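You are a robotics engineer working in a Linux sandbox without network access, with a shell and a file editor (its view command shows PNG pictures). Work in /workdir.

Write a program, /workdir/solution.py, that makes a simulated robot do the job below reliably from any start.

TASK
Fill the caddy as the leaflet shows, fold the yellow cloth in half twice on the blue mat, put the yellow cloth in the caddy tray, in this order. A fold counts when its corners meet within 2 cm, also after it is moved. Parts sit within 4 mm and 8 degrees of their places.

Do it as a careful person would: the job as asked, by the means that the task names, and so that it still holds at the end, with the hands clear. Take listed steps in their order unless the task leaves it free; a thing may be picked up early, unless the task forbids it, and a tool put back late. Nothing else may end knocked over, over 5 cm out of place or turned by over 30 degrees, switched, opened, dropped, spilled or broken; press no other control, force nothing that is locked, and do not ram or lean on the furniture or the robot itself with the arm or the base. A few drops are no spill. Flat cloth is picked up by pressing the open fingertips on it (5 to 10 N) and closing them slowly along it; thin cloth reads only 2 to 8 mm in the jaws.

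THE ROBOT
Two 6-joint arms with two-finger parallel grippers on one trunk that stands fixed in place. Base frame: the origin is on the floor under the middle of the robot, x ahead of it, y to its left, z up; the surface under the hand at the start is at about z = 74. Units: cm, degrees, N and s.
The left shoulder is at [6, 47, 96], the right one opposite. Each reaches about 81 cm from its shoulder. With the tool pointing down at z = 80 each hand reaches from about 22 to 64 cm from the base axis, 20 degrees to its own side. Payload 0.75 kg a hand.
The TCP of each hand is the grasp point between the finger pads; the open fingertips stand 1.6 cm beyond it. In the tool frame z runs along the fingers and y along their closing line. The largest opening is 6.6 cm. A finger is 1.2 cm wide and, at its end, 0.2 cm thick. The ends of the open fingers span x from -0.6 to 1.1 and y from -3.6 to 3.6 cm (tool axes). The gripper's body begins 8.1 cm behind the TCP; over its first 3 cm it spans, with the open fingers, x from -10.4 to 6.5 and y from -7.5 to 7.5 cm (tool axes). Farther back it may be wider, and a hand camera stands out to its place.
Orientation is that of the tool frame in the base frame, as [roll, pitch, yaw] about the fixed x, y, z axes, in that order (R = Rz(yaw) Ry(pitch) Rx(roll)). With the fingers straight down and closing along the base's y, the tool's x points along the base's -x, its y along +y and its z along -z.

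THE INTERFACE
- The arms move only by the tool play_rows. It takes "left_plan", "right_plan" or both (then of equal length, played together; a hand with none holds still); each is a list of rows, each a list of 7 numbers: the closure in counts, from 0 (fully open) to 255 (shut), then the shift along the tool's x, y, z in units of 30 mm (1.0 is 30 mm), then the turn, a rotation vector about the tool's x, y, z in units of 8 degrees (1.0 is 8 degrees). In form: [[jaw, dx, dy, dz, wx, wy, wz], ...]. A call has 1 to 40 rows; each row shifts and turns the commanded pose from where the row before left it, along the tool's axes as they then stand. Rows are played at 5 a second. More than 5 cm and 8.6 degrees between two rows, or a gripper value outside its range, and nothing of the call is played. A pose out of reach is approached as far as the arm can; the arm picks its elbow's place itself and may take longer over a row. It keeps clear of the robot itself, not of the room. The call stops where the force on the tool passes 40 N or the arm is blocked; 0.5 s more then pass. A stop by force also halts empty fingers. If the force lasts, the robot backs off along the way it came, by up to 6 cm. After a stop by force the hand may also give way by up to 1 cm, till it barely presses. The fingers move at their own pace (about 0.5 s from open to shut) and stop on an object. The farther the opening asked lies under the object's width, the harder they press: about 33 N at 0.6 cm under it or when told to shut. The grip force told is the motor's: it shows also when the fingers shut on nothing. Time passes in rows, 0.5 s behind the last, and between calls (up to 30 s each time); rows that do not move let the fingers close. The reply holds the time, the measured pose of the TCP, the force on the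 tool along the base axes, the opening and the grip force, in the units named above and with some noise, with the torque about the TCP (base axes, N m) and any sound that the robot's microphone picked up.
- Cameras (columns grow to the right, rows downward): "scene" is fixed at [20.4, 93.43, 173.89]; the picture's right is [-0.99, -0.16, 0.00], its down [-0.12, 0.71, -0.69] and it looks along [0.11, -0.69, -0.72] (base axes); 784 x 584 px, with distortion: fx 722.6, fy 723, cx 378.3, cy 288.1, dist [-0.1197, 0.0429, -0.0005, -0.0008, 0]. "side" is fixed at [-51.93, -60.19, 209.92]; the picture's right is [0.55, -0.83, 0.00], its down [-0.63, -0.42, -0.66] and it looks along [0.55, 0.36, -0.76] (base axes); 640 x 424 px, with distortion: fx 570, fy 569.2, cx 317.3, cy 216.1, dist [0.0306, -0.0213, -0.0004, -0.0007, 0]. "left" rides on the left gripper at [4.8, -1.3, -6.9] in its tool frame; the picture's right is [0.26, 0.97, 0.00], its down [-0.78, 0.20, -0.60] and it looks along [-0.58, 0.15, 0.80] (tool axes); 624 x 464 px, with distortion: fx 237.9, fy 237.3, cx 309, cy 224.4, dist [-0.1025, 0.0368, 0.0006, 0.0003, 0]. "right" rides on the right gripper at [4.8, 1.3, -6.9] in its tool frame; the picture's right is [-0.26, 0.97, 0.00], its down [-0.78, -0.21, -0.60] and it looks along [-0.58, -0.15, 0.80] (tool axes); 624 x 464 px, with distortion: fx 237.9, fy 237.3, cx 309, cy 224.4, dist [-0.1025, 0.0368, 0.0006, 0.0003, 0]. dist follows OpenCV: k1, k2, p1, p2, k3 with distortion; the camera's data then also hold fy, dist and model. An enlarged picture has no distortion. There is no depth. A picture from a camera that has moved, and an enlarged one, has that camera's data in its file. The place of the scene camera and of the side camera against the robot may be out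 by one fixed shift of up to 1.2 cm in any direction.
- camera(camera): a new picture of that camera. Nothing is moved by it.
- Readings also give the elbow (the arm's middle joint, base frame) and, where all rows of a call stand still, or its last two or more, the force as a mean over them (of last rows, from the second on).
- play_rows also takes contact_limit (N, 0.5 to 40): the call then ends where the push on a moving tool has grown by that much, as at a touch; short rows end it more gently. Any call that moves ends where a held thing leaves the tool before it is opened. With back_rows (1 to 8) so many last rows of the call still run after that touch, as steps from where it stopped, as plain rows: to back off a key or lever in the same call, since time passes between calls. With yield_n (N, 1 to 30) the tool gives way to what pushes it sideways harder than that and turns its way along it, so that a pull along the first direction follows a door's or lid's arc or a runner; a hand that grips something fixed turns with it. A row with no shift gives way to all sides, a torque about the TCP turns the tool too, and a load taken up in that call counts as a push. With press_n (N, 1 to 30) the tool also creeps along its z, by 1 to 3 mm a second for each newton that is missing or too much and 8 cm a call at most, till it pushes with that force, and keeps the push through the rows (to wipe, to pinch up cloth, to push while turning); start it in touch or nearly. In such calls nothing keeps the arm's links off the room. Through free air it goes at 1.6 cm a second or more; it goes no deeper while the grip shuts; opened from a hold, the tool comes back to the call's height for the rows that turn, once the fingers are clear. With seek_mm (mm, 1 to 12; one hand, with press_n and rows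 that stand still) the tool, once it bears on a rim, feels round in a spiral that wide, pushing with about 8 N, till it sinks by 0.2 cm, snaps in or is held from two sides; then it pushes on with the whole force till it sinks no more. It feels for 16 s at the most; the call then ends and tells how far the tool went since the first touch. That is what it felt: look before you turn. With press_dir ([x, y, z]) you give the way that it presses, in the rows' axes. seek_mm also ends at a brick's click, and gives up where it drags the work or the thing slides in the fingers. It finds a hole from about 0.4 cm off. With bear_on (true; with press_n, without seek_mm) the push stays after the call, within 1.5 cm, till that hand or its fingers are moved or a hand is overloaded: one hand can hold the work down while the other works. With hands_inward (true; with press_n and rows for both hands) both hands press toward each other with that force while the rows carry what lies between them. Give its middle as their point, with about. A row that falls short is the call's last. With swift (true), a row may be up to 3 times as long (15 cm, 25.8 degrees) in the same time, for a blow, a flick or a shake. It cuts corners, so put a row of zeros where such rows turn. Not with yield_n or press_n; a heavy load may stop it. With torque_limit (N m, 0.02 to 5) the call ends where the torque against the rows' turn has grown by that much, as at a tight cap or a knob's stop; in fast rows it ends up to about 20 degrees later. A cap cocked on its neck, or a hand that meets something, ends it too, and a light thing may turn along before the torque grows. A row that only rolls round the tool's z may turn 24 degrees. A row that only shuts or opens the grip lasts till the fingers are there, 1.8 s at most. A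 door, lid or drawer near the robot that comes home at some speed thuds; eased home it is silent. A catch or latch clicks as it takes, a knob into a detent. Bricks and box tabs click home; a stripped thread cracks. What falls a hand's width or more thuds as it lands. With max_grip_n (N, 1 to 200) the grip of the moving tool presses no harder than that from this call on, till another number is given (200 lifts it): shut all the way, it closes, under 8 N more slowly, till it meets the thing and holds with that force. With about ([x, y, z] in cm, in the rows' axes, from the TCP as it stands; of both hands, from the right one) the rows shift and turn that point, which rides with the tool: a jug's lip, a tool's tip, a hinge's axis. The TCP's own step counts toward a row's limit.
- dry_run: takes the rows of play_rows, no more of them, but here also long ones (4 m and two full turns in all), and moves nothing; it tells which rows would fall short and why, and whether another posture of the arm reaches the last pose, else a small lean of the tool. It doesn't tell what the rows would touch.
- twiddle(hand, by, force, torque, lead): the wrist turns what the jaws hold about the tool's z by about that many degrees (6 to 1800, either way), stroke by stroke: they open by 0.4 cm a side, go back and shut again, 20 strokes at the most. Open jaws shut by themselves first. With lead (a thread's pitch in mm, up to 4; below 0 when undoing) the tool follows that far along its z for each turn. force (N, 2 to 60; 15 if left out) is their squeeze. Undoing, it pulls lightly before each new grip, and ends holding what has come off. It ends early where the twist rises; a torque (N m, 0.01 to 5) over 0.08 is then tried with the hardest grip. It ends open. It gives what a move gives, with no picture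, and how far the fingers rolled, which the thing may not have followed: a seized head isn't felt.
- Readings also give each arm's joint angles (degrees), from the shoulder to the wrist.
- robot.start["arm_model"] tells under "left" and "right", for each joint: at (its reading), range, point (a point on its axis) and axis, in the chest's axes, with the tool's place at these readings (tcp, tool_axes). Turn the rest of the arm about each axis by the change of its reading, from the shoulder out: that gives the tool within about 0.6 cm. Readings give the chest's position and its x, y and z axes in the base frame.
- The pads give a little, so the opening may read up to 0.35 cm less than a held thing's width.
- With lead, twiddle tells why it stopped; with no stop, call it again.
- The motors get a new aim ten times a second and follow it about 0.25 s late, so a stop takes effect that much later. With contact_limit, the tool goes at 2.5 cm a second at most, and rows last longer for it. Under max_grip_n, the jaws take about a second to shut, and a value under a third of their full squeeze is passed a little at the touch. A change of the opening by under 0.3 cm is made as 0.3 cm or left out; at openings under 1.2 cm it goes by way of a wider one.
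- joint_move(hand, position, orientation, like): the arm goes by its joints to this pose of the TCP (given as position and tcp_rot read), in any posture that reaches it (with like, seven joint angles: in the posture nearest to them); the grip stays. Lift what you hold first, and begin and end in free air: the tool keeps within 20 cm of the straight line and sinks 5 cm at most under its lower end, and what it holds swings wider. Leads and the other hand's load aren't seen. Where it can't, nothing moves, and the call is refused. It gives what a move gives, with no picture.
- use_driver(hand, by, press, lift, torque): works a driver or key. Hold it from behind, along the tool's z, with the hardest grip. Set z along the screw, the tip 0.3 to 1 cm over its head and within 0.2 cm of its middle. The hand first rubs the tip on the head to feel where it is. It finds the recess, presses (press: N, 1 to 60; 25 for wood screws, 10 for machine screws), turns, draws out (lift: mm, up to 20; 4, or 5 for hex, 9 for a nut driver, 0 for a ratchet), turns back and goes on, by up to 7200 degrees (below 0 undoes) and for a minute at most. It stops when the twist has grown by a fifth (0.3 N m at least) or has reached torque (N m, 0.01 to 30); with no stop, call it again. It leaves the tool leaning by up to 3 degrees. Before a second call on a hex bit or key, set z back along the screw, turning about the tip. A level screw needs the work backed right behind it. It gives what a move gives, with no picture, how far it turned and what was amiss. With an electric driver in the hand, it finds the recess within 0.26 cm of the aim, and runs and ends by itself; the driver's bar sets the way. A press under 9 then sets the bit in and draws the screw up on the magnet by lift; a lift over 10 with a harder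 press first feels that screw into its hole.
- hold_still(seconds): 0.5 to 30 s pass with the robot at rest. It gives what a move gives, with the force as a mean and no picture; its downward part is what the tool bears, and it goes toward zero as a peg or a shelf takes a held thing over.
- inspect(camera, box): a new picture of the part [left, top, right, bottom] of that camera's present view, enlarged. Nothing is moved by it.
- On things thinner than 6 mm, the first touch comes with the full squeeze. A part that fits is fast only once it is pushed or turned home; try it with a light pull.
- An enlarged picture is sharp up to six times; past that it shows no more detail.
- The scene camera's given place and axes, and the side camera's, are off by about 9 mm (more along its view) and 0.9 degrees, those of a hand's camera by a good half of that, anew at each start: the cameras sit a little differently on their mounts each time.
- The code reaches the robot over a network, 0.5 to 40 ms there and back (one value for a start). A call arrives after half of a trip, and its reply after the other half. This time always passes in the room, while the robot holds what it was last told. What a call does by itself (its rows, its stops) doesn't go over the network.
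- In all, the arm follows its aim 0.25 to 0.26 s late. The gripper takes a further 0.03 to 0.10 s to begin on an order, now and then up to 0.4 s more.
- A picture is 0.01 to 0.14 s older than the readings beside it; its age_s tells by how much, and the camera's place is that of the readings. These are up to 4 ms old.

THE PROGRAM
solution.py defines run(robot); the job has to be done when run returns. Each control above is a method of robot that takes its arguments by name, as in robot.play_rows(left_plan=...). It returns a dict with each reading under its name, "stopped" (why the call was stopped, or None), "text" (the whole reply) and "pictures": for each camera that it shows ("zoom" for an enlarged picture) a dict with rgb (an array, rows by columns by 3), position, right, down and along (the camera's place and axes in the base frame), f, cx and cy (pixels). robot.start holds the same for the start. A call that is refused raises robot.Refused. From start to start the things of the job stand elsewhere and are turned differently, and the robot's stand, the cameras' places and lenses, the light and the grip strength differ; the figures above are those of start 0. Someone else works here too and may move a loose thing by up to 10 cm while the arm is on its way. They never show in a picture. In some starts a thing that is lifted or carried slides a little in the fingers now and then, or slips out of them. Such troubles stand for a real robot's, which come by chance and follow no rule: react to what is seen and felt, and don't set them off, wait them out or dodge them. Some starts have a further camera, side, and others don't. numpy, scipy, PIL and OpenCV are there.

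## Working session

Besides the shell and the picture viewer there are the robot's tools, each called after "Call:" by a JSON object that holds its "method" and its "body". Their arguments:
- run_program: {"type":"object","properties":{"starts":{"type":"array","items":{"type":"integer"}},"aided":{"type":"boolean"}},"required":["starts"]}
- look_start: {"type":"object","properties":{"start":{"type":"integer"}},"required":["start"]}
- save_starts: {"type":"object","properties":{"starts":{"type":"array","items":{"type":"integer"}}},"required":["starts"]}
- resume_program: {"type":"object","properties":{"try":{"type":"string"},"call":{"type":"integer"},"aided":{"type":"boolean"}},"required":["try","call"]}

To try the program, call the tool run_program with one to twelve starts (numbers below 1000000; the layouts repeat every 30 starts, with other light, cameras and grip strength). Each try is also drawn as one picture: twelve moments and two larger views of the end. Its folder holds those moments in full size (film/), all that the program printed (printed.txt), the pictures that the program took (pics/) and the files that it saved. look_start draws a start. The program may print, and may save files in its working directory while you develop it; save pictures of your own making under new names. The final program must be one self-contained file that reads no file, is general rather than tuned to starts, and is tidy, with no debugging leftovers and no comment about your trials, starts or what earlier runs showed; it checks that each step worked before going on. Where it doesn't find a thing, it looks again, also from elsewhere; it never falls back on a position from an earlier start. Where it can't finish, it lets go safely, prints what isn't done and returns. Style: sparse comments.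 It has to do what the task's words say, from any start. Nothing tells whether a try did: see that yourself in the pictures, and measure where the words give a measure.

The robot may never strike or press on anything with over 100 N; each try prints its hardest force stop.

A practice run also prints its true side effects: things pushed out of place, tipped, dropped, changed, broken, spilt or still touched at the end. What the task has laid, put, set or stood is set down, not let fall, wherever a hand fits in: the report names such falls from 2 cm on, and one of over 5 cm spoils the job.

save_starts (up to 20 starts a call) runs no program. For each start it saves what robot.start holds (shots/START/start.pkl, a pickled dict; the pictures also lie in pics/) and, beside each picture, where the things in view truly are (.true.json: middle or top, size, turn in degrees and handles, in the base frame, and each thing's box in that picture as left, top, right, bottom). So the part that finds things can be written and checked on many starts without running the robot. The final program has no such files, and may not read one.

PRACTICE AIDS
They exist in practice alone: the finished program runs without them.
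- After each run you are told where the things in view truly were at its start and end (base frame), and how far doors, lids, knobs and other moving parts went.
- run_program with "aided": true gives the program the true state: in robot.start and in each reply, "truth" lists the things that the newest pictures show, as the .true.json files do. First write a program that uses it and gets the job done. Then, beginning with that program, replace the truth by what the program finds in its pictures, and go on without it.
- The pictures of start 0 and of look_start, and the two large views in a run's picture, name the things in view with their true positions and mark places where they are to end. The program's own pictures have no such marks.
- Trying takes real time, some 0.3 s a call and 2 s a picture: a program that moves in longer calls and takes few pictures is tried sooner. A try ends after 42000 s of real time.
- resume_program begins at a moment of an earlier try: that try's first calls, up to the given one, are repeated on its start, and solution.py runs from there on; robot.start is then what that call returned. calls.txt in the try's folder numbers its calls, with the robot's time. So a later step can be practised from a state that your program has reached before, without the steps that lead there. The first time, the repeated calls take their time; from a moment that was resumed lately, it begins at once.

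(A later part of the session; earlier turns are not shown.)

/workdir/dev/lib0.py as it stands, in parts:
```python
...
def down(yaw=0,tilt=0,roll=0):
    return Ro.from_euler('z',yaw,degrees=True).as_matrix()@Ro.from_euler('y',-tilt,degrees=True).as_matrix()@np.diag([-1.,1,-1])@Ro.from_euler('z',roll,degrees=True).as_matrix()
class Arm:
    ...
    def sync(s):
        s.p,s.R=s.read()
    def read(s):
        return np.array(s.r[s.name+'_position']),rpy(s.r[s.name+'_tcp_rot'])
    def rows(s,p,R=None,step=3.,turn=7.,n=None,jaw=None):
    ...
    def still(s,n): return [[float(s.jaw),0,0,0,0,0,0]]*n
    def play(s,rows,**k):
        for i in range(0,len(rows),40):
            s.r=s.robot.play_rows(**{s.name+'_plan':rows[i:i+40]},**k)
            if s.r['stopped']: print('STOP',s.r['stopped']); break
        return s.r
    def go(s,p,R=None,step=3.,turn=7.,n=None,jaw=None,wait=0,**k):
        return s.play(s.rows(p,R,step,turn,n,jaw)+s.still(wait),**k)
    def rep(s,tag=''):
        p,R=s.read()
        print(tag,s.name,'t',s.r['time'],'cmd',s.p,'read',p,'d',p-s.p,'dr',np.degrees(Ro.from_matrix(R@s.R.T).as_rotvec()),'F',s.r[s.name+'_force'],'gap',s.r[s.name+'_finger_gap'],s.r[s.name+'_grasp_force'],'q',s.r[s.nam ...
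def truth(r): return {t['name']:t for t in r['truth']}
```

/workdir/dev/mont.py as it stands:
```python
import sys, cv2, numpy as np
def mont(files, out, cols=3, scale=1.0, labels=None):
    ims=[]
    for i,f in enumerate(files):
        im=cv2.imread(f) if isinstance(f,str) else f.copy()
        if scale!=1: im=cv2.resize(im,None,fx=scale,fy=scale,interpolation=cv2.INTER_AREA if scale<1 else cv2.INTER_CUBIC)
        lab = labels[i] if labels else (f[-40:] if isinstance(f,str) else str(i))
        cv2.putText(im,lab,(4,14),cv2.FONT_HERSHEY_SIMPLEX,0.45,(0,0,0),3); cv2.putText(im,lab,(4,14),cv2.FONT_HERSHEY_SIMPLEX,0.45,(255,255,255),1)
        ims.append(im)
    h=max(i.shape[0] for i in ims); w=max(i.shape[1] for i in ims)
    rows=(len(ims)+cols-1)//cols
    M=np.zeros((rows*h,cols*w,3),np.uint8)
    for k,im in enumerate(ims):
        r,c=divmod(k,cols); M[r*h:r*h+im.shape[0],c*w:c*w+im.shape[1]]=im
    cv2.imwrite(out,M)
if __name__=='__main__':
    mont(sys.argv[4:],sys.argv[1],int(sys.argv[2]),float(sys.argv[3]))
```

Call:
{"method": "run_program", "body": {"starts": [2], "aided": true}}

```text
start 2: the program ran to its end; ended at 56 s after 61 calls; force stops 0; side effects: screen cloth is still touched; picture: runs/004_start2/film.png
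truly, at the start (base frame, cm): air duster middle [24.9, -6.6, 79.9], turned -151.0 degrees; putty pot middle [33.7, -29.9, 76.8], turned 14.0 degrees; screen spray middle [24.2, -28.8, 79.3], turned -54.0 degrees; swab tube middle [25.6, -13.4, 78.0], turned -177.0 degrees; keyboard brush middle [22.2, -20.0, 77.8], turned 65.0 degrees; yellow cloth middle [39.4, 22.4, 76.4], its own corners [[30.4, 20.7, 75.2], [36.0, 21.0, 74.3], [47.5, 15.2, 74.3], [33.4, 29.0, 74.3]], 21% lying open; blue mat top [41.6, 21.3, 74.2], turned -94.0 degrees; caddy tray top [40.9, -13.8, 74.4], turned -94.0 degrees; caddy middle [43.9, -14.0, 75.5], turned -94.0 degrees
truly, at the end (base frame, cm): air duster middle [24.9, -6.6, 79.9], turned -151.0 degrees; putty pot middle [33.7, -29.9, 76.8], turned 14.0 degrees; screen spray middle [24.2, -28.8, 79.3], turned -54.0 degrees; swab tube middle [25.6, -13.4, 78.0], turned -177.0 degrees; keyboard brush middle [22.2, -20.0, 77.8], turned 65.0 degrees; yellow cloth middle [39.3, 22.0, 102.1], its own corners [[30.4, 19.7, 98.3], [36.7, 18.0, 101.7], [45.5, 16.8, 100.8], [38.1, 25.7, 95.6]], 14% lying open; blue mat top [41.6, 21.3, 74.2], turned -94.0 degrees; caddy tray top [40.9, -13.8, 74.4], turned -94.0 degrees; caddy middle [43.9, -14.0, 75.5], turned -94.0 degrees; fan carton middle [38.7, 55.1, 75.2], turned -87.0 degrees
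truly, parts that move: white spares box right side turns from 90 (shut) to 0 (open) degrees: 0 at the start, 0 to 0 on the way, 0 at the end; white spares box right front ear turns from 90 (shut) to 0 (open) degrees: -0 at the start, -0 to -0 on the way, -0 at the end; white spares box right back ear turns from 90 (shut) to 0 (open) degrees: 0 at the start, 0 to 0 on the way, 0 at the end
grasp_force: 0.1
left_joint angles: [36.1, 32.3, 0.0, 104.3, 0.9, 42.2, 35.6]
left_elbow: [23.0, 34.59, 118.21]
right_position: [37.85, -25.08, 102.27]
right_tcp_rot: [-179.3, -1.1, 180.0]
right_force: [7.3, 6.0, 3.9]
right_mean force: [7.75, 5.77, 3.27]
right_torque: [-0.11, 0.24, 0.0]
right_finger_gap: 6.59
right_grasp_force: 0.1
right_joint angles: [34.5, 6.4, 0.0, 89.2, 0.1, 85.8, 34.5]
right_elbow: [13.61, -41.7, 125.1]
left joints allow a turn about the tool's z of: [210.0, -140.0]
chest position: [-0.02, -0.03, 96.0]
chest axes: [[1.0, 0.0, 0.0001], [0.0, 1.0, 0.0001], [-0.0001, -0.0001, 1.0]]
closed left t 46.9 cmd [39.4 22.4 78. ] read [39.97 21.84 76.32] d [ 0.57 -0.56 -1.68] dr [-1.6  -0.9   0.19] F [-2.4, 1.7, 11.3] gap 1.76 21.3 q [36.2, 32.4, 0.0, 104.3, 1.2, 41.6, 35.4]
time: 46.9
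left_position: [39.97, 21.84, 76.32]
left_tcp_rot: [-178.4, 0.9, -179.8]
left_force: [-2.4, 1.7, 11.3]
left_mean force: [-0.41, 0.11, 10.53]
left_torque: [-0.15, -0.27, 0.0]
left_finger_gap: 1.76
left_grasp_force: 21.3
left_joint angles: [36.2, 32.4, 0.0, 104.3, 1.2, 41.6, 35.4]
left_elbow: [23.0, 34.51, 118.1]
right_position: [37.85, -25.08, 102.27]
right_tcp_rot: [-179.3, -1.1, 180.0]
right_force: [7.0, 5.4, 4.0]
right_mean force: [7.84, 5.68, 3.4]
right_torque: [-0.1, 0.21, -0.03]
right_finger_gap: 6.59
right_grasp_force: 0.1
right_joint angles: [34.5, 6.4, 0.0, 89.2, 0.1, 85.8, 34.5]
right_elbow: [13.61, -41.7, 125.1]
left joints allow a turn about the tool's z of: [210.0, -140.0]
chest position: [-0.02, -0.03, 96.0]
chest axes: [[1.0, 0.0, 0.0002], [0.0, 1.0, 0.0001], [-0.0002, -0.0001, 1.0]]
real 70.83485221862793
up left t 49.0 cmd [39.4 22.4 93. ] read [39.17 22.57 89.07] d [-0.23  0.17 -3.93] dr [ 0.2  1.5 -0.2] F [0.8, -0.4, -6.7] gap 1.12 22.1 q [36.0, 18.0, 0.0, 99.0, 0.8, 64.3, 35.4]
up left t 51.6 cmd [ 39.4  22.4 108. ] read [ 39.58  22.56 104.33] d [ 0.18  0.16 -3.67] dr [ 0.1  1.4 -0.2] F [0.2, 0.4, -6.3] gap 1.12 22.5 q [35.7, 11.8, 0.0, 77.9, 0.8, 91.5, 35.4]
{'name': 'yellow cloth', 'centre': [39.2, 22.0, 102.1], 'corners': [[45.5, 16.8, 100.8], [40.1, 29.6, 99.8], [30.4, 19.7, 98.3], [39.9, 16.4, 101.4]], 'top_z': 106.5, 'own_corners': [[30.4, 19.7, 98.3], [36.7, 18.0, 101.7], [45.5, 16.8, 100.8], [38.1, 25.7, 95.6]], 'lies_open': 0.14}
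look right t 55.5 cmd [ 30. -15.  90.] read [ 30.39 -15.05  90.65] d [ 0.39 -0.05  0.65] dr [ 0.5  -0.56  0.09] F [1.2, 0.8, 5.0] gap 6.59 0.0 q [45.9, 6.5, 0.0, 115.3, 19.7, 44.7, -56.8]
real 94.90746068954468
```

```bash
cd /workdir; d=$(ls -d runs/* | tail -1); echo $d; cat $d/printed.txt | cut -c1-330
```

```text
runs/004_start2
mv right t 0.8 cmd [ 37.71 -25.06 106.41] read [ 37.6  -25.11 105.69] d [-0.11 -0.05 -0.72] dr [-0.3  0.6  0. ] F [-4.4, -1.1, -5.3] gap 6.59 0.1 q [34.7, 5.7, 0.0, 83.6, 0.1, 92.1, 34.7]
mv right t 1.5 cmd [ 37.71 -25.06 103.41] read [ 37.8  -24.94 103.88] d [0.09 0.12 0.47] dr [ 0.2 -0.2 -0. ] F [3.2, 2.0, 3.2] gap 6.59 0.0 q [34.7, 5.6, 0.0, 87.1, 0.1, 87.7, 34.8]
mv right t 2.3 cmd [ 37.71 -25.06 106.41] read [ 37.64 -25.01 105.83] d [-0.07  0.05 -0.58] dr [-0.1  0.3 -0.1] F [-4.5, -4.8, -5.5] gap 6.59 0.0 q [34.8, 5.7, 0.0, 83.3, 0.1, 92.0, 34.9]
mv right t 3.0 cmd [ 37.71 -25.06 103.41] read [ 37.72 -24.94 103.71] d [0.01 0.12 0.3 ] dr [ 0.2 -0.1 -0.1] F [3.5, 2.9, 4.2] gap 6.59 0.1 q [34.8, 5.6, 0.0, 87.4, 0.1, 87.5, 34.9]
mv right t 3.9 cmd [ 40.71 -25.06 103.41] read [ 40.45 -24.75 103.66] d [-0.26  0.31  0.25] dr [ 0.4 -0.3 -0. ] F [-9.4, -5.1, -5.5] gap 6.59 0.0 q [32.8, 10.1, 0.0, 81.5, 0.1, 88.6, 32.8]
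mv right t 4.7 cmd [ 37.71 -25.06 103.41] read [ 38.07 -24.75 102.67] d [ 0.36  0.31 -0.74] dr [-0.6   1.1   0.01] F [10.1, 5.9, 3.0] gap 6.59 0.1 q [34.7, 7.4, 0.0, 87.1, 0.1, 87.4, 34.7]
mv right t 5.4 cmd [ 37.71 -22.06 103.41] read [ 37.73 -22.11 103.53] d [ 0.02 -0.05  0.12] dr [ 0.3 -0.3 -0. ] F [-8.7, -6.7, -4.9] gap 6.59 0.0 q [38.0, 8.7, 0.0, 83.8, 0.1, 87.8, 38.1]
mv right t 6.2 cmd [ 37.71 -25.06 103.41] read [ 38.02 -24.47 102.5 ] d [ 0.31  0.59 -0.91] dr [-0.6   1.    0.11] F [9.4, 7.9, 3.4] gap 6.59 0.2 q [35.1, 7.6, 0.0, 87.1, 0.1, 87.1, 35.0]
still right t 7.7 cmd [ 37.71 -25.06 103.41] read [ 37.99 -24.53 102.5 ] d [ 0.28  0.53 -0.91] dr [-0.6   1.1   0.11] F [10.2, 7.7, 3.8] gap 6.59 0.0 q [35.0, 7.6, 0.0, 87.2, 0.1, 87.1, 35.0]
y+ right t 8.4 cmd [ 37.71 -24.96 103.41] read [ 37.99 -24.54 102.51] d [ 0.28  0.42 -0.9 ] dr [-0.6   1.    0.11] F [7.9, 6.7, 1.6] gap 6.59 0.2 q [35.0, 7.6, 0.0, 87.2, 0.1, 87.1, 35.0]
y+ right t 9.2 cmd [ 37.71 -24.86 103.41] read [ 37.99 -24.54 102.51] d [ 0.28  0.32 -0.9 ] dr [-0.6   1.    0.11] F [8.7, 6.3, 0.5] gap 6.59 0.1 q [35.0, 7.5, 0.0, 87.2, 0.1, 87.1, 35.0]
y+ right t 9.9 cmd [ 37.71 -24.76 103.41] read [ 37.95 -24.5  102.51] d [ 0.24  0.26 -0.9 ] dr [-0.6   1.    0.01] F [5.8, 3.8, -2.1] gap 6.59 0.0 q [35.1, 7.5, 0.0, 87.2, 0.1, 87.1, 35.1]
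y+ right t 10.7 cmd [ 37.71 -24.66 103.41] read [ 37.95 -24.49 102.51] d [ 0.24  0.17 -0.9 ] dr [-0.6   1.    0.01] F [5.8, 3.3, -2.6] gap 6.59 0.1 q [35.1, 7.5, 0.0, 87.2, 0.1, 87.1, 35.1]
y+ right t 11.5 cmd [ 37.71 -24.56 103.41] read [ 37.9  -24.37 102.51] d [ 0.19  0.19 -0.9 ] dr [-0.6   1.    0.11] F [3.7, 1.6, -3.8] gap 6.59 0.0 q [35.3, 7.5, 0.0, 87.2, 0.1, 87.1, 35.3]
y+ right t 12.2 cmd [ 37.71 -24.46 103.41] read [ 37.87 -24.32 102.51] d [ 0.16  0.14 -0.9 ] dr [-0.6   1.    0.11] F [0.6, 0.6, -4.6] gap 6.59 0.2 q [35.4, 7.5, 0.0, 87.2, 0.1, 87.1, 35.3]
y+ right t 13.0 cmd [ 37.71 -24.36 103.41] read [ 37.82 -24.25 102.56] d [ 0.11  0.11 -0.85] dr [-0.6   1.    0.11] F [0.0, -1.4, -5.7] gap 6.59 0.1 q [35.5, 7.5, 0.0, 87.1, 0.1, 87.2, 35.5]
y+ right t 13.7 cmd [ 37.71 -24.26 103.41] read [ 37.84 -24.19 102.62] d [ 0.13  0.07 -0.79] dr [-0.5   0.9   0.11] F [-1.4, -1.3, -5.3] gap 6.59 0.0 q [35.6, 7.5, 0.0, 87.0, 0.1, 87.2, 35.5]
y- right t 14.5 cmd [ 37.71 -24.36 103.41] read [ 37.84 -24.18 102.63] d [ 0.13  0.18 -0.78] dr [-0.5   0.9   0.11] F [2.7, 1.0, -1.3] gap 6.59 0.0 q [35.6, 7.5, 0.0, 87.0, 0.1, 87.2, 35.6]
y- right t 15.2 cmd [ 37.71 -24.46 103.41] read [ 37.84 -24.18 102.62] d [ 0.13  0.28 -0.79] dr [-0.5   0.9   0.11] F [7.3, 6.0, 2.0] gap 6.59 0.1 q [35.6, 7.5, 0.0, 87.0, 0.1, 87.1, 35.6]
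y- right t 16.0 cmd [ 37.71 -24.56 103.41] read [ 37.82 -24.21 102.58] d [ 0.11  0.35 -0.83] dr [-0.5   0.9   0.21] F [9.9, 7.9, 2.7] gap 6.59 0.1 q [35.6, 7.5, 0.0, 87.1, 0.1, 87.1, 35.5]
y- right t 16.7 cmd [ 37.71 -24.66 103.41] read [ 37.85 -24.3  102.55] d [ 0.14  0.36 -0.86] dr [-0.6   1.    0.11] F [10.8, 7.4, 2.8] gap 6.59 0.1 q [35.4, 7.5, 0.0, 87.1, 0.1, 87.1, 35.3]
y- right t 17.5 cmd [ 37.71 -24.76 103.41] read [ 37.8  -24.37 102.61] d [ 0.09  0.39 -0.8 ] dr [-0.5   0.9   0.11] F [10.4, 8.0, 2.8] gap 6.59 0.0 q [35.4, 7.3, 0.0, 87.3, 0.1, 87.1, 35.3]
y- right t 18.2 cmd [ 37.71 -24.86 103.41] read [ 37.83 -24.56 102.6 ] d [ 0.12  0.3  -0.81] dr [-0.5   1.    0.11] F [9.8, 7.6, 2.6] gap 6.59 0.0 q [35.1, 7.2, 0.0, 87.5, 0.1, 87.1, 35.0]
y- right t 19.0 cmd [ 37.71 -24.96 103.41] read [ 37.81 -24.65 102.62] d [ 0.1   0.31 -0.79] dr [-0.6   1.    0.11] F [10.0, 7.3, 4.4] gap 6.59 0.1 q [35.0, 7.1, 0.0, 87.6, 0.1, 87.1, 35.0]
y- right t 19.7 cmd [ 37.71 -25.06 103.41] read [ 37.86 -24.76 102.64] d [ 0.15  0.3  -0.77] dr [-0.5   1.    0.11] F [9.0, 6.5, 1.6] gap 6.59 0.1 q [34.9, 7.0, 0.0, 87.6, 0.1, 87.1, 34.8]
y- right t 20.5 cmd [ 37.71 -25.16 103.41] read [ 37.85 -24.93 102.76] d [ 0.14  0.23 -0.65] dr [-0.5   0.9   0.11] F [9.1, 6.8, 3.2] gap 6.59 0.1 q [34.7, 6.7, 0.0, 87.8, 0.1, 87.1, 34.6]
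y- right t 21.2 cmd [ 37.71 -25.26 103.41] read [ 37.84 -24.96 102.73] d [ 0.13  0.3  -0.68] dr [-0.5   0.9   0.11] F [11.1, 7.3, 3.2] gap 6.59 0.0 q [34.6, 6.7, 0.0, 87.9, 0.1, 87.1, 34.6]
z+ right t 22.0 cmd [ 37.71 -25.26 103.61] read [ 37.86 -25.02 102.79] d [ 0.15  0.24 -0.82] dr [-0.5   0.9   0.11] F [7.5, 5.7, -1.1] gap 6.59 0.0 q [34.6, 6.6, 0.0, 87.9, 0.1, 87.2, 34.5]
z+ right t 22.7 cmd [ 37.71 -25.26 103.81] read [ 37.75 -25.1  102.83] d [ 0.04  0.16 -0.98] dr [-0.6   1.1   0.11] F [3.7, 3.8, -2.6] gap 6.59 0.0 q [34.5, 6.6, 0.0, 87.9, 0.1, 87.5, 34.5]
z+ right t 23.5 cmd [ 37.71 -25.26 104.01] read [ 37.68 -25.16 102.91] d [-0.03  0.1  -1.1 ] dr [-0.8   1.4   0.12] F [1.2, 0.8, -5.5] gap 6.59 0.1 q [34.5, 6.6, 0.0, 87.7, 0.1, 87.9, 34.5]
z+ right t 24.2 cmd [ 37.71 -25.26 104.21] read [ 37.72 -25.11 103.17] d [ 0.01  0.15 -1.04] dr [-0.7   1.3   0.11] F [0.7, 1.7, -5.3] gap 6.59 0.0 q [34.6, 6.6, 0.0, 87.2, 0.1, 88.3, 34.5]
z+ right t 25.0 cmd [ 37.71 -25.26 104.41] read [ 37.73 -25.12 103.34] d [ 0.02  0.14 -1.07] dr [-0.8   1.3   0.12] F [1.1, 0.8, -5.3] gap 6.59 0.1 q [34.5, 6.6, 0.0, 86.9, 0.1, 88.7, 34.5]
z+ right t 25.7 cmd [ 37.71 -25.26 104.61] read [ 37.66 -25.15 103.52] d [-0.05  0.11 -1.09] dr [-0.8   1.4   0.12] F [0.5, 1.7, -5.8] gap 6.59 0.0 q [34.5, 6.5, 0.0, 86.7, 0.1, 89.1, 34.5]
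z+ right t 26.5 cmd [ 37.71 -25.26 104.81] read [ 37.72 -25.09 103.8 ] d [ 0.01  0.17 -1.01] dr [-0.7   1.2   0.11] F [0.2, 0.1, -5.3] gap 6.59 0.0 q [34.5, 6.5, 0.0, 86.2, 0.1, 89.4, 34.5]
z+ right t 27.2 cmd [ 37.71 -25.26 105.01] read [ 37.75 -25.09 103.99] d [ 0.04  0.17 -1.02] dr [-0.7   1.2   0.11] F [0.2, 0.9, -5.3] gap 6.59 0.0 q [34.5, 6.5, 0.0, 85.8, 0.1, 89.8, 34.5]
z- right t 28.0 cmd [ 37.71 -25.26 104.81] read [ 37.75 -25.09 104.  ] d [ 0.04  0.17 -0.81] dr [-0.7   1.2   0.11] F [0.8, 2.2, -2.9] gap 6.59 0.0 q [34.5, 6.5, 0.0, 85.8, 0.1, 89.8, 34.5]
z- right t 28.7 cmd [ 37.71 -25.26 104.61] read [ 37.82 -25.06 104.05] d [ 0.11  0.2  -0.56] dr [-0.5   1.    0.11] F [4.8, 3.8, 1.2] gap 6.59 0.2 q [34.5, 6.5, 0.0, 85.8, 0.1, 89.6, 34.5]
z- right t 29.5 cmd [ 37.71 -25.26 104.41] read [ 37.88 -25.03 104.01] d [ 0.17  0.23 -0.4 ] dr [-0.4   0.8   0.11] F [9.6, 6.5, 3.5] gap 6.59 0.1 q [34.5, 6.5, 0.0, 85.8, 0.1, 89.4, 34.5]
z- right t 30.2 cmd [ 37.71 -25.26 104.21] read [ 37.88 -25.04 103.72] d [ 0.17  0.22 -0.49] dr [-0.4   0.8   0.11] F [8.7, 7.0, 3.8] gap 6.59 0.0 q [34.5, 6.5, 0.0, 86.3, 0.1, 88.8, 34.5]
z- right t 31.0 cmd [ 37.71 -25.26 104.01] read [ 37.91 -25.02 103.61] d [ 0.2   0.24 -0.4 ] dr [-0.3  0.7  0.1] F [7.9, 5.4, 4.2] gap 6.59 0.0 q [34.5, 6.4, 0.0, 86.5, 0.1, 88.4, 34.5]
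z- right t 31.7 cmd [ 37.71 -25.26 103.81] read [ 37.85 -25.05 103.35] d [ 0.14  0.21 -0.46] dr [-0.4   0.9   0.11] F [10.6, 5.7, 3.1] gap 6.59 0.0 q [34.5, 6.4, 0.0, 87.1, 0.1, 88.1, 34.5]
z- right t 32.5 cmd [ 37.71 -25.26 103.61] read [ 37.85 -25.02 103.12] d [ 0.14  0.24 -0.49] dr [-0.4   0.7   0.11] F [8.3, 7.0, 3.3] gap 6.59 0.0 q [34.5, 6.4, 0.0, 87.5, 0.1, 87.5, 34.5]
z- right t 33.2 cmd [ 37.71 -25.26 103.41] read [ 37.83 -25.06 102.93] d [ 0.12  0.2  -0.48] dr [-0.4   0.8   0.11] F [9.3, 6.7, 3.5] gap 6.59 0.0 q [34.5, 6.4, 0.0, 87.9, 0.1, 87.2, 34.5]
z- right t 34.0 cmd [ 37.71 -25.26 103.21] read [ 37.91 -25.02 102.8 ] d [ 0.2   0.24 -0.41] dr [-0.2  0.6  0.1] F [8.5, 6.2, 3.4] gap 6.59 0.1 q [34.5, 6.4, 0.0, 88.1, 0.1, 86.7, 34.5]
z- right t 34.7 cmd [ 37.71 -25.26 103.01] read [ 37.88 -25.04 102.61] d [ 0.17  0.22 -0.4 ] dr [-0.3  0.7  0.1] F [7.4, 6.0, 3.3] gap 6.59 0.2 q [34.5, 6.4, 0.0, 88.5, 0.1, 86.5, 34.5]
z- right t 35.5 cmd [ 37.71 -25.26 102.81] read [ 37.82 -25.09 102.38] d [ 0.11  0.17 -0.43] dr [-0.3  0.7  0.1] F [7.6, 5.7, 3.8] gap 6.59 0.0 q [34.5, 6.4, 0.0, 88.9, 0.1, 86.1, 34.5]
z- right t 36.2 cmd [ 37.71 -25.26 102.61] read [ 37.84 -25.09 102.31] d [ 0.13  0.17 -0.3 ] dr [-0.3  0.7  0.1] F [8.3, 4.8, 2.9] gap 6.59 0.0 q [34.5, 6.4, 0.0, 89.1, 0.1, 85.9, 34.5]
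real 50.39865231513977
above left t 38.8 cmd [39.4 22.4 88. ] read [39.22 22.25 87.08] d [-0.18 -0.15 -0.92] dr [ 0.3  1.3 -0. ] F [9.8, -8.2, -2.4] gap 6.59 0.1 q [36.4, 20.1, 0.0, 100.1, 0.6, 61.1, 36.1]
low left t 40.4 cmd [39.4 22.4 78. ] read [39.8  22.09 78.77] d [ 0.4  -0.31  0.77] dr [-1.  -0.5  0.1] F [1.8, -0.8, 4.1] gap 6.59 0.1 q [36.1, 29.1, 0.0, 104.1, 0.8, 45.8, 35.6]
press left t 42.9 cmd [39.4 22.4 78. ] read [39.9  22.03 76.45] d [ 0.5  -0.37 -1.55] dr [-1.2  -0.7   0.19] F [-2.8, 1.8, 10.8] gap 6.59 0.1 q [36.1, 32.3, 0.0, 104.3, 0.9, 42.2, 35.6]
time: 42.9
left_position: [39.9, 22.03, 76.45]
left_tcp_rot: [-178.8, 0.7, -179.8]
left_force: [-2.8, 1.8, 10.8]
left_mean force: [0.2, -0.06, 6.53]
left_torque: [0.41, 0.24, 0.02]
left_finger_gap: 6.59
left_grasp_force: 0.1
left_joint angles: [36.1, 32.3, 0.0, 104.3, 0.9, 42.2, 35.6]
left_elbow: [23.0, 34.59, 118.21]
right_position: [37.85, -25.08, 102.27]
right_tcp_rot: [-179.3, -1.1, 180.0]
right_force: [7.3, 6.0, 3.9]
right_mean force: [7.75, 5.77, 3.27]
right_torque: [-0.11, 0.24, 0.0]
right_finger_gap: 6.59
right_grasp_force: 0.1
right_joint angles: [34.5, 6.4, 0.0, 89.2, 0.1, 85.8, 34.5]
right_elbow: [13.61, -41.7, 125.1]
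left joints allow a turn about the tool's z of: [210.0, -140.0]
chest position: [-0.02, -0.03, 96.0]
chest axes: [[1.0, 0.0, 0.0001], [0.0, 1.0, 0.0001], [-0.0001, -0.0001, 1.0]]
closed left t 46.9 cmd [39.4 22.4 78. ] read [39.97 21.84 76.32] d [ 0.57 -0.56 -1.68] dr [-1.6  -0.9   0.19] F [-2.4, 1.7, 11.3] gap 1.76 21.3 q [36.2, 32.4, 0.0, 104.3, 1.2, 41.6, 35.4]
time: 46.9
left_position: [39.97, 21.84, 76.32]
left_tcp_rot: [-178.4, 0.9, -179.8]
left_force: [-2.4, 1.7, 11.3]
left_mean force: [-0.41, 0.11, 10.53]
left_torque: [-0.15, -0.27, 0.0]
left_finger_gap: 1.76
left_grasp_force: 21.3
left_joint angles: [36.2, 32.4, 0.0, 104.3, 1.2, 41.6, 35.4]
left_elbow: [23.0, 34.51, 118.1]
right_position: [37.85, -25.08, 102.27]
right_tcp_rot: [-179.3, -1.1, 180.0]
right_force: [7.0, 5.4, 4.0]
right_mean force: [7.84, 5.68, 3.4]
right_torque: [-0.1, 0.21, -0.03]
right_finger_gap: 6.59
right_grasp_force: 0.1
right_joint angles: [34.5, 6.4, 0.0, 89.2, 0.1, 85.8, 34.5]
right_elbow: [13.61, -41.7, 125.1]
left joints allow a turn about the tool's z of: [210.0, -140.0]
chest position: [-0.02, -0.03, 96.0]
chest axes: [[1.0, 0.0, 0.0002], [0.0, 1.0, 0.0001], [-0.0002, -0.0001, 1.0]]
real 70.83485221862793
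up left t 49.0 cmd [39.4 22.4 93. ] read [39.17 22.57 89.07] d [-0.23  0.17 -3.93] dr [ 0.2  1.5 -0.2] F [0.8, -0.4, -6.7] gap 1.12 22.1 q [36.0, 18.0, 0.0, 99.0, 0.8, 64.3, 35.4]
up left t 51.6 cmd [ 39.4  22.4 108. ] read [ 39.58  22.56 104.33] d [ 0.18  0.16 -3.67] dr [ 0.1  1.4 -0.2] F [0.2, 0.4, -6.3] gap 1.12 22.5 q [35.7, 11.8, 0.0, 77.9, 0.8, 91.5, 35.4]
{'name': 'yellow cloth', 'centre': [39.2, 22.0, 102.1], 'corners': [[45.5, 16.8, 100.8], [40.1, 29.6, 99.8], [30.4, 19.7, 98.3], [39.9, 16.4, 101.4]], 'top_z': 106.5, 'own_corners': [[30.4, 19.7, 98.3], [36.7, 18.0, 101.7], [45.5, 16.8, 100.8], [38.1, 25.7, 95.6]], 'lies_open': 0.14}
look right t 55.5 cmd [ 30. -15.  90.] read [ 30.39 -15.05  90.65] d [ 0.39 -0.05  0.65] dr [ 0.5  -0.56  0.09] F [1.2, 0.8, 5.0] gap 6.59 0.0 q [45.9, 6.5, 0.0, 115.3, 19.7, 44.7, -56.8]
real 94.90746068954468
```

```bash
cd /workdir; ls runs/004_start2/pics/*.png; python3 dev/mont.py view/a.png 3 0.85 $(ls runs/004_start2/pics/*.png | grep -v /000_)
```

```text
runs/004_start2/pics/000_left.png
runs/004_start2/pics/000_right.png
runs/004_start2/pics/000_scene.png
runs/004_start2/pics/000_side.png
runs/004_start2/pics/056_left.png
runs/004_start2/pics/059_left.png
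runs/004_start2/pics/063_scene.png
runs/004_start2/pics/065_scene.png
runs/004_start2/pics/066_side.png
runs/004_start2/pics/067_left.png
runs/004_start2/pics/069_right.png
```

View /workdir/view/a.png

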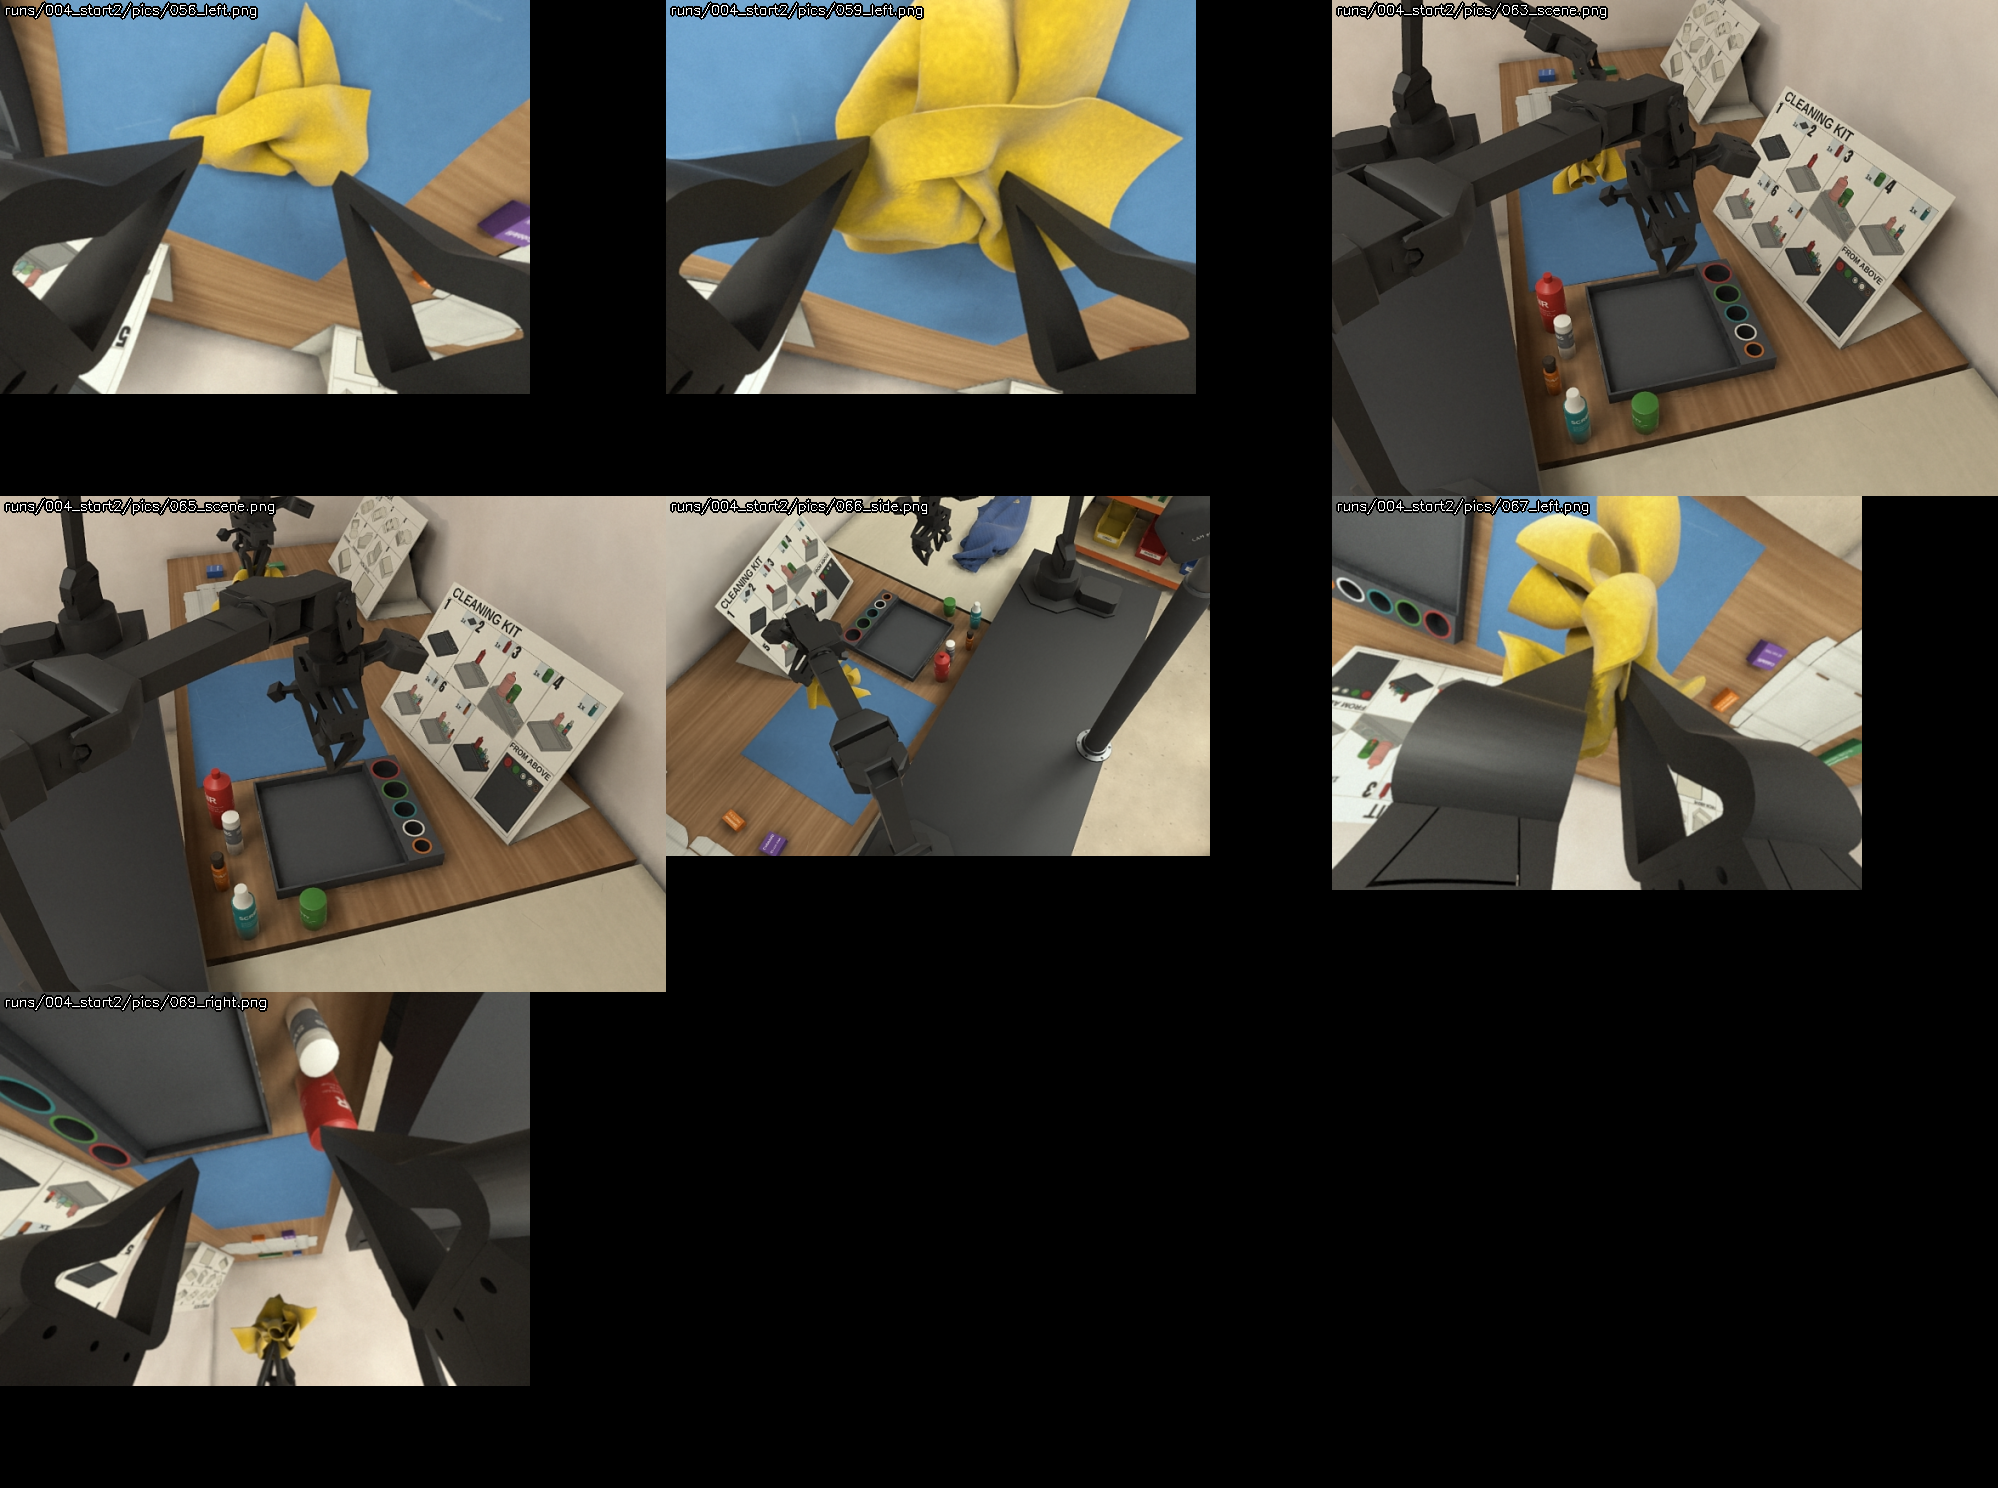

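```bash
cd /workdir; which gcc g++ cc clang tcc rustc go; python3 -c "import numba" ; python3 -c "import torch"; python3 -c "import mujoco"; python3 -c "import skimage"; python3 -c "import matplotlib"; python3 -V
cat > dev/e2.py <<'E'
def cl(robot,tag,cam='scene'):
    r=robot.camera(camera=cam); t=truth(r).get('yellow cloth')
    if t: print(tag,cam,t['own_corners'],'top',t['top_z'],'open',t['lies_open'])
    return t
def run(robot):
    L=Arm(robot,'left'); R=Arm(robot,'right'); T=truth(robot.start)
    t0=time.time()
    c=np.array(T['yellow cloth']['centre']); K=np.array(T['yellow cloth']['own_corners'])
    d=np.linalg.norm(K[:,:2]-c[:2],axis=1)-2*np.maximum(0,np.linalg.norm(K[:,:2]-[6,47],axis=1)-56); i=d.argmax(); k=K[i]
    u=(k-c)[:2]; u/=np.linalg.norm(u); yaw=(np.degrees(np.arctan2(u[1],u[0]))+90+20)%180-90-20
    g=k[:2]-1.5*u
    print('corner',i,k,'yaw',yaw)
    R.go([28,-22,97],down(80,45),step=4.5,turn=8)
    L.go([*g,84],down(yaw),jaw=100,step=4.5,turn=8)
    for _ in range(2):
        L.go(L.p+(np.array([*g,80])-L.read()[0]))
    L.rep('above'); robot.camera(camera='left')
    L.go(L.p+[0,0,-3.5]); L.play(L.still(5),press_n=5); L.rep('press')
    L.play(L.rows(L.p,n=6,jaw=255),press_n=5); L.rep('closed'); L.sync()
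    L.go(L.p+[0,0,8]); cl(robot,'lift','left'); L.rep('lift')
    L.play(L.rows([*g,98])+L.rows([34,20,122],down(0,10))+L.still(4)); L.rep('hang')
    cl(robot,'hang','right')
    for yaw in (-60,-120):
        L.go(L.p,down(-45,10,yaw*-1-45),turn=8,wait=3); cl(robot,'hang','right')
    cl(robot,'hang','scene'); cl(robot,'hang','left')
    L.go(L.p,down(-45,75,0),turn=8,wait=3); cl(robot,'flat','right'); cl(robot,'flat','scene')
    m=np.array(T['blue mat']['top'])
    L.play(L.rows([m[0]+12,m[1]-8,117],down(-45,60))+L.rows([m[0]-12,m[1]+14,80],down(-45,45),step=3))
    L.go(L.p,jaw=0,n=2); L.go(L.p+[0,0,18],down(-45,0),step=4.5,turn=8)
    cl(robot,'laid','left'); cl(robot,'laid','scene')
    print('real',time.time()-t0,L.r['time'])
E
cat dev/lib0.py dev/e2.py > solution.py
```

```text
Python 3.13.15
which: no gcc in (/usr/local/sbin:/usr/local/bin:/usr/sbin:/usr/bin:/sbin:/bin)
which: no g++ in (/usr/local/sbin:/usr/local/bin:/usr/sbin:/usr/bin:/sbin:/bin)
which: no cc in (/usr/local/sbin:/usr/local/bin:/usr/sbin:/usr/bin:/sbin:/bin)
which: no clang in (/usr/local/sbin:/usr/local/bin:/usr/sbin:/usr/bin:/sbin:/bin)
which: no tcc in (/usr/local/sbin:/usr/local/bin:/usr/sbin:/usr/bin:/sbin:/bin)
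which: no rustc in (/usr/local/sbin:/usr/local/bin:/usr/sbin:/usr/bin:/sbin:/bin)
which: no go in (/usr/local/sbin:/usr/local/bin:/usr/sbin:/usr/bin:/sbin:/bin)
Traceback (most recent call last):
  File "<string>", line 1, in <module>
    import numba
ModuleNotFoundError: No module named 'numba'
Traceback (most recent call last):
  File "<string>", line 1, in <module>
    import torch
ModuleNotFoundError: No module named 'torch'
Traceback (most recent call last):
  File "<string>", line 1, in <module>
    import skimage
ModuleNotFoundError: No module named 'skimage'
Traceback (most recent call last):
  File "<string>", line 1, in <module>
    import matplotlib
ModuleNotFoundError: No module named 'matplotlib'
```

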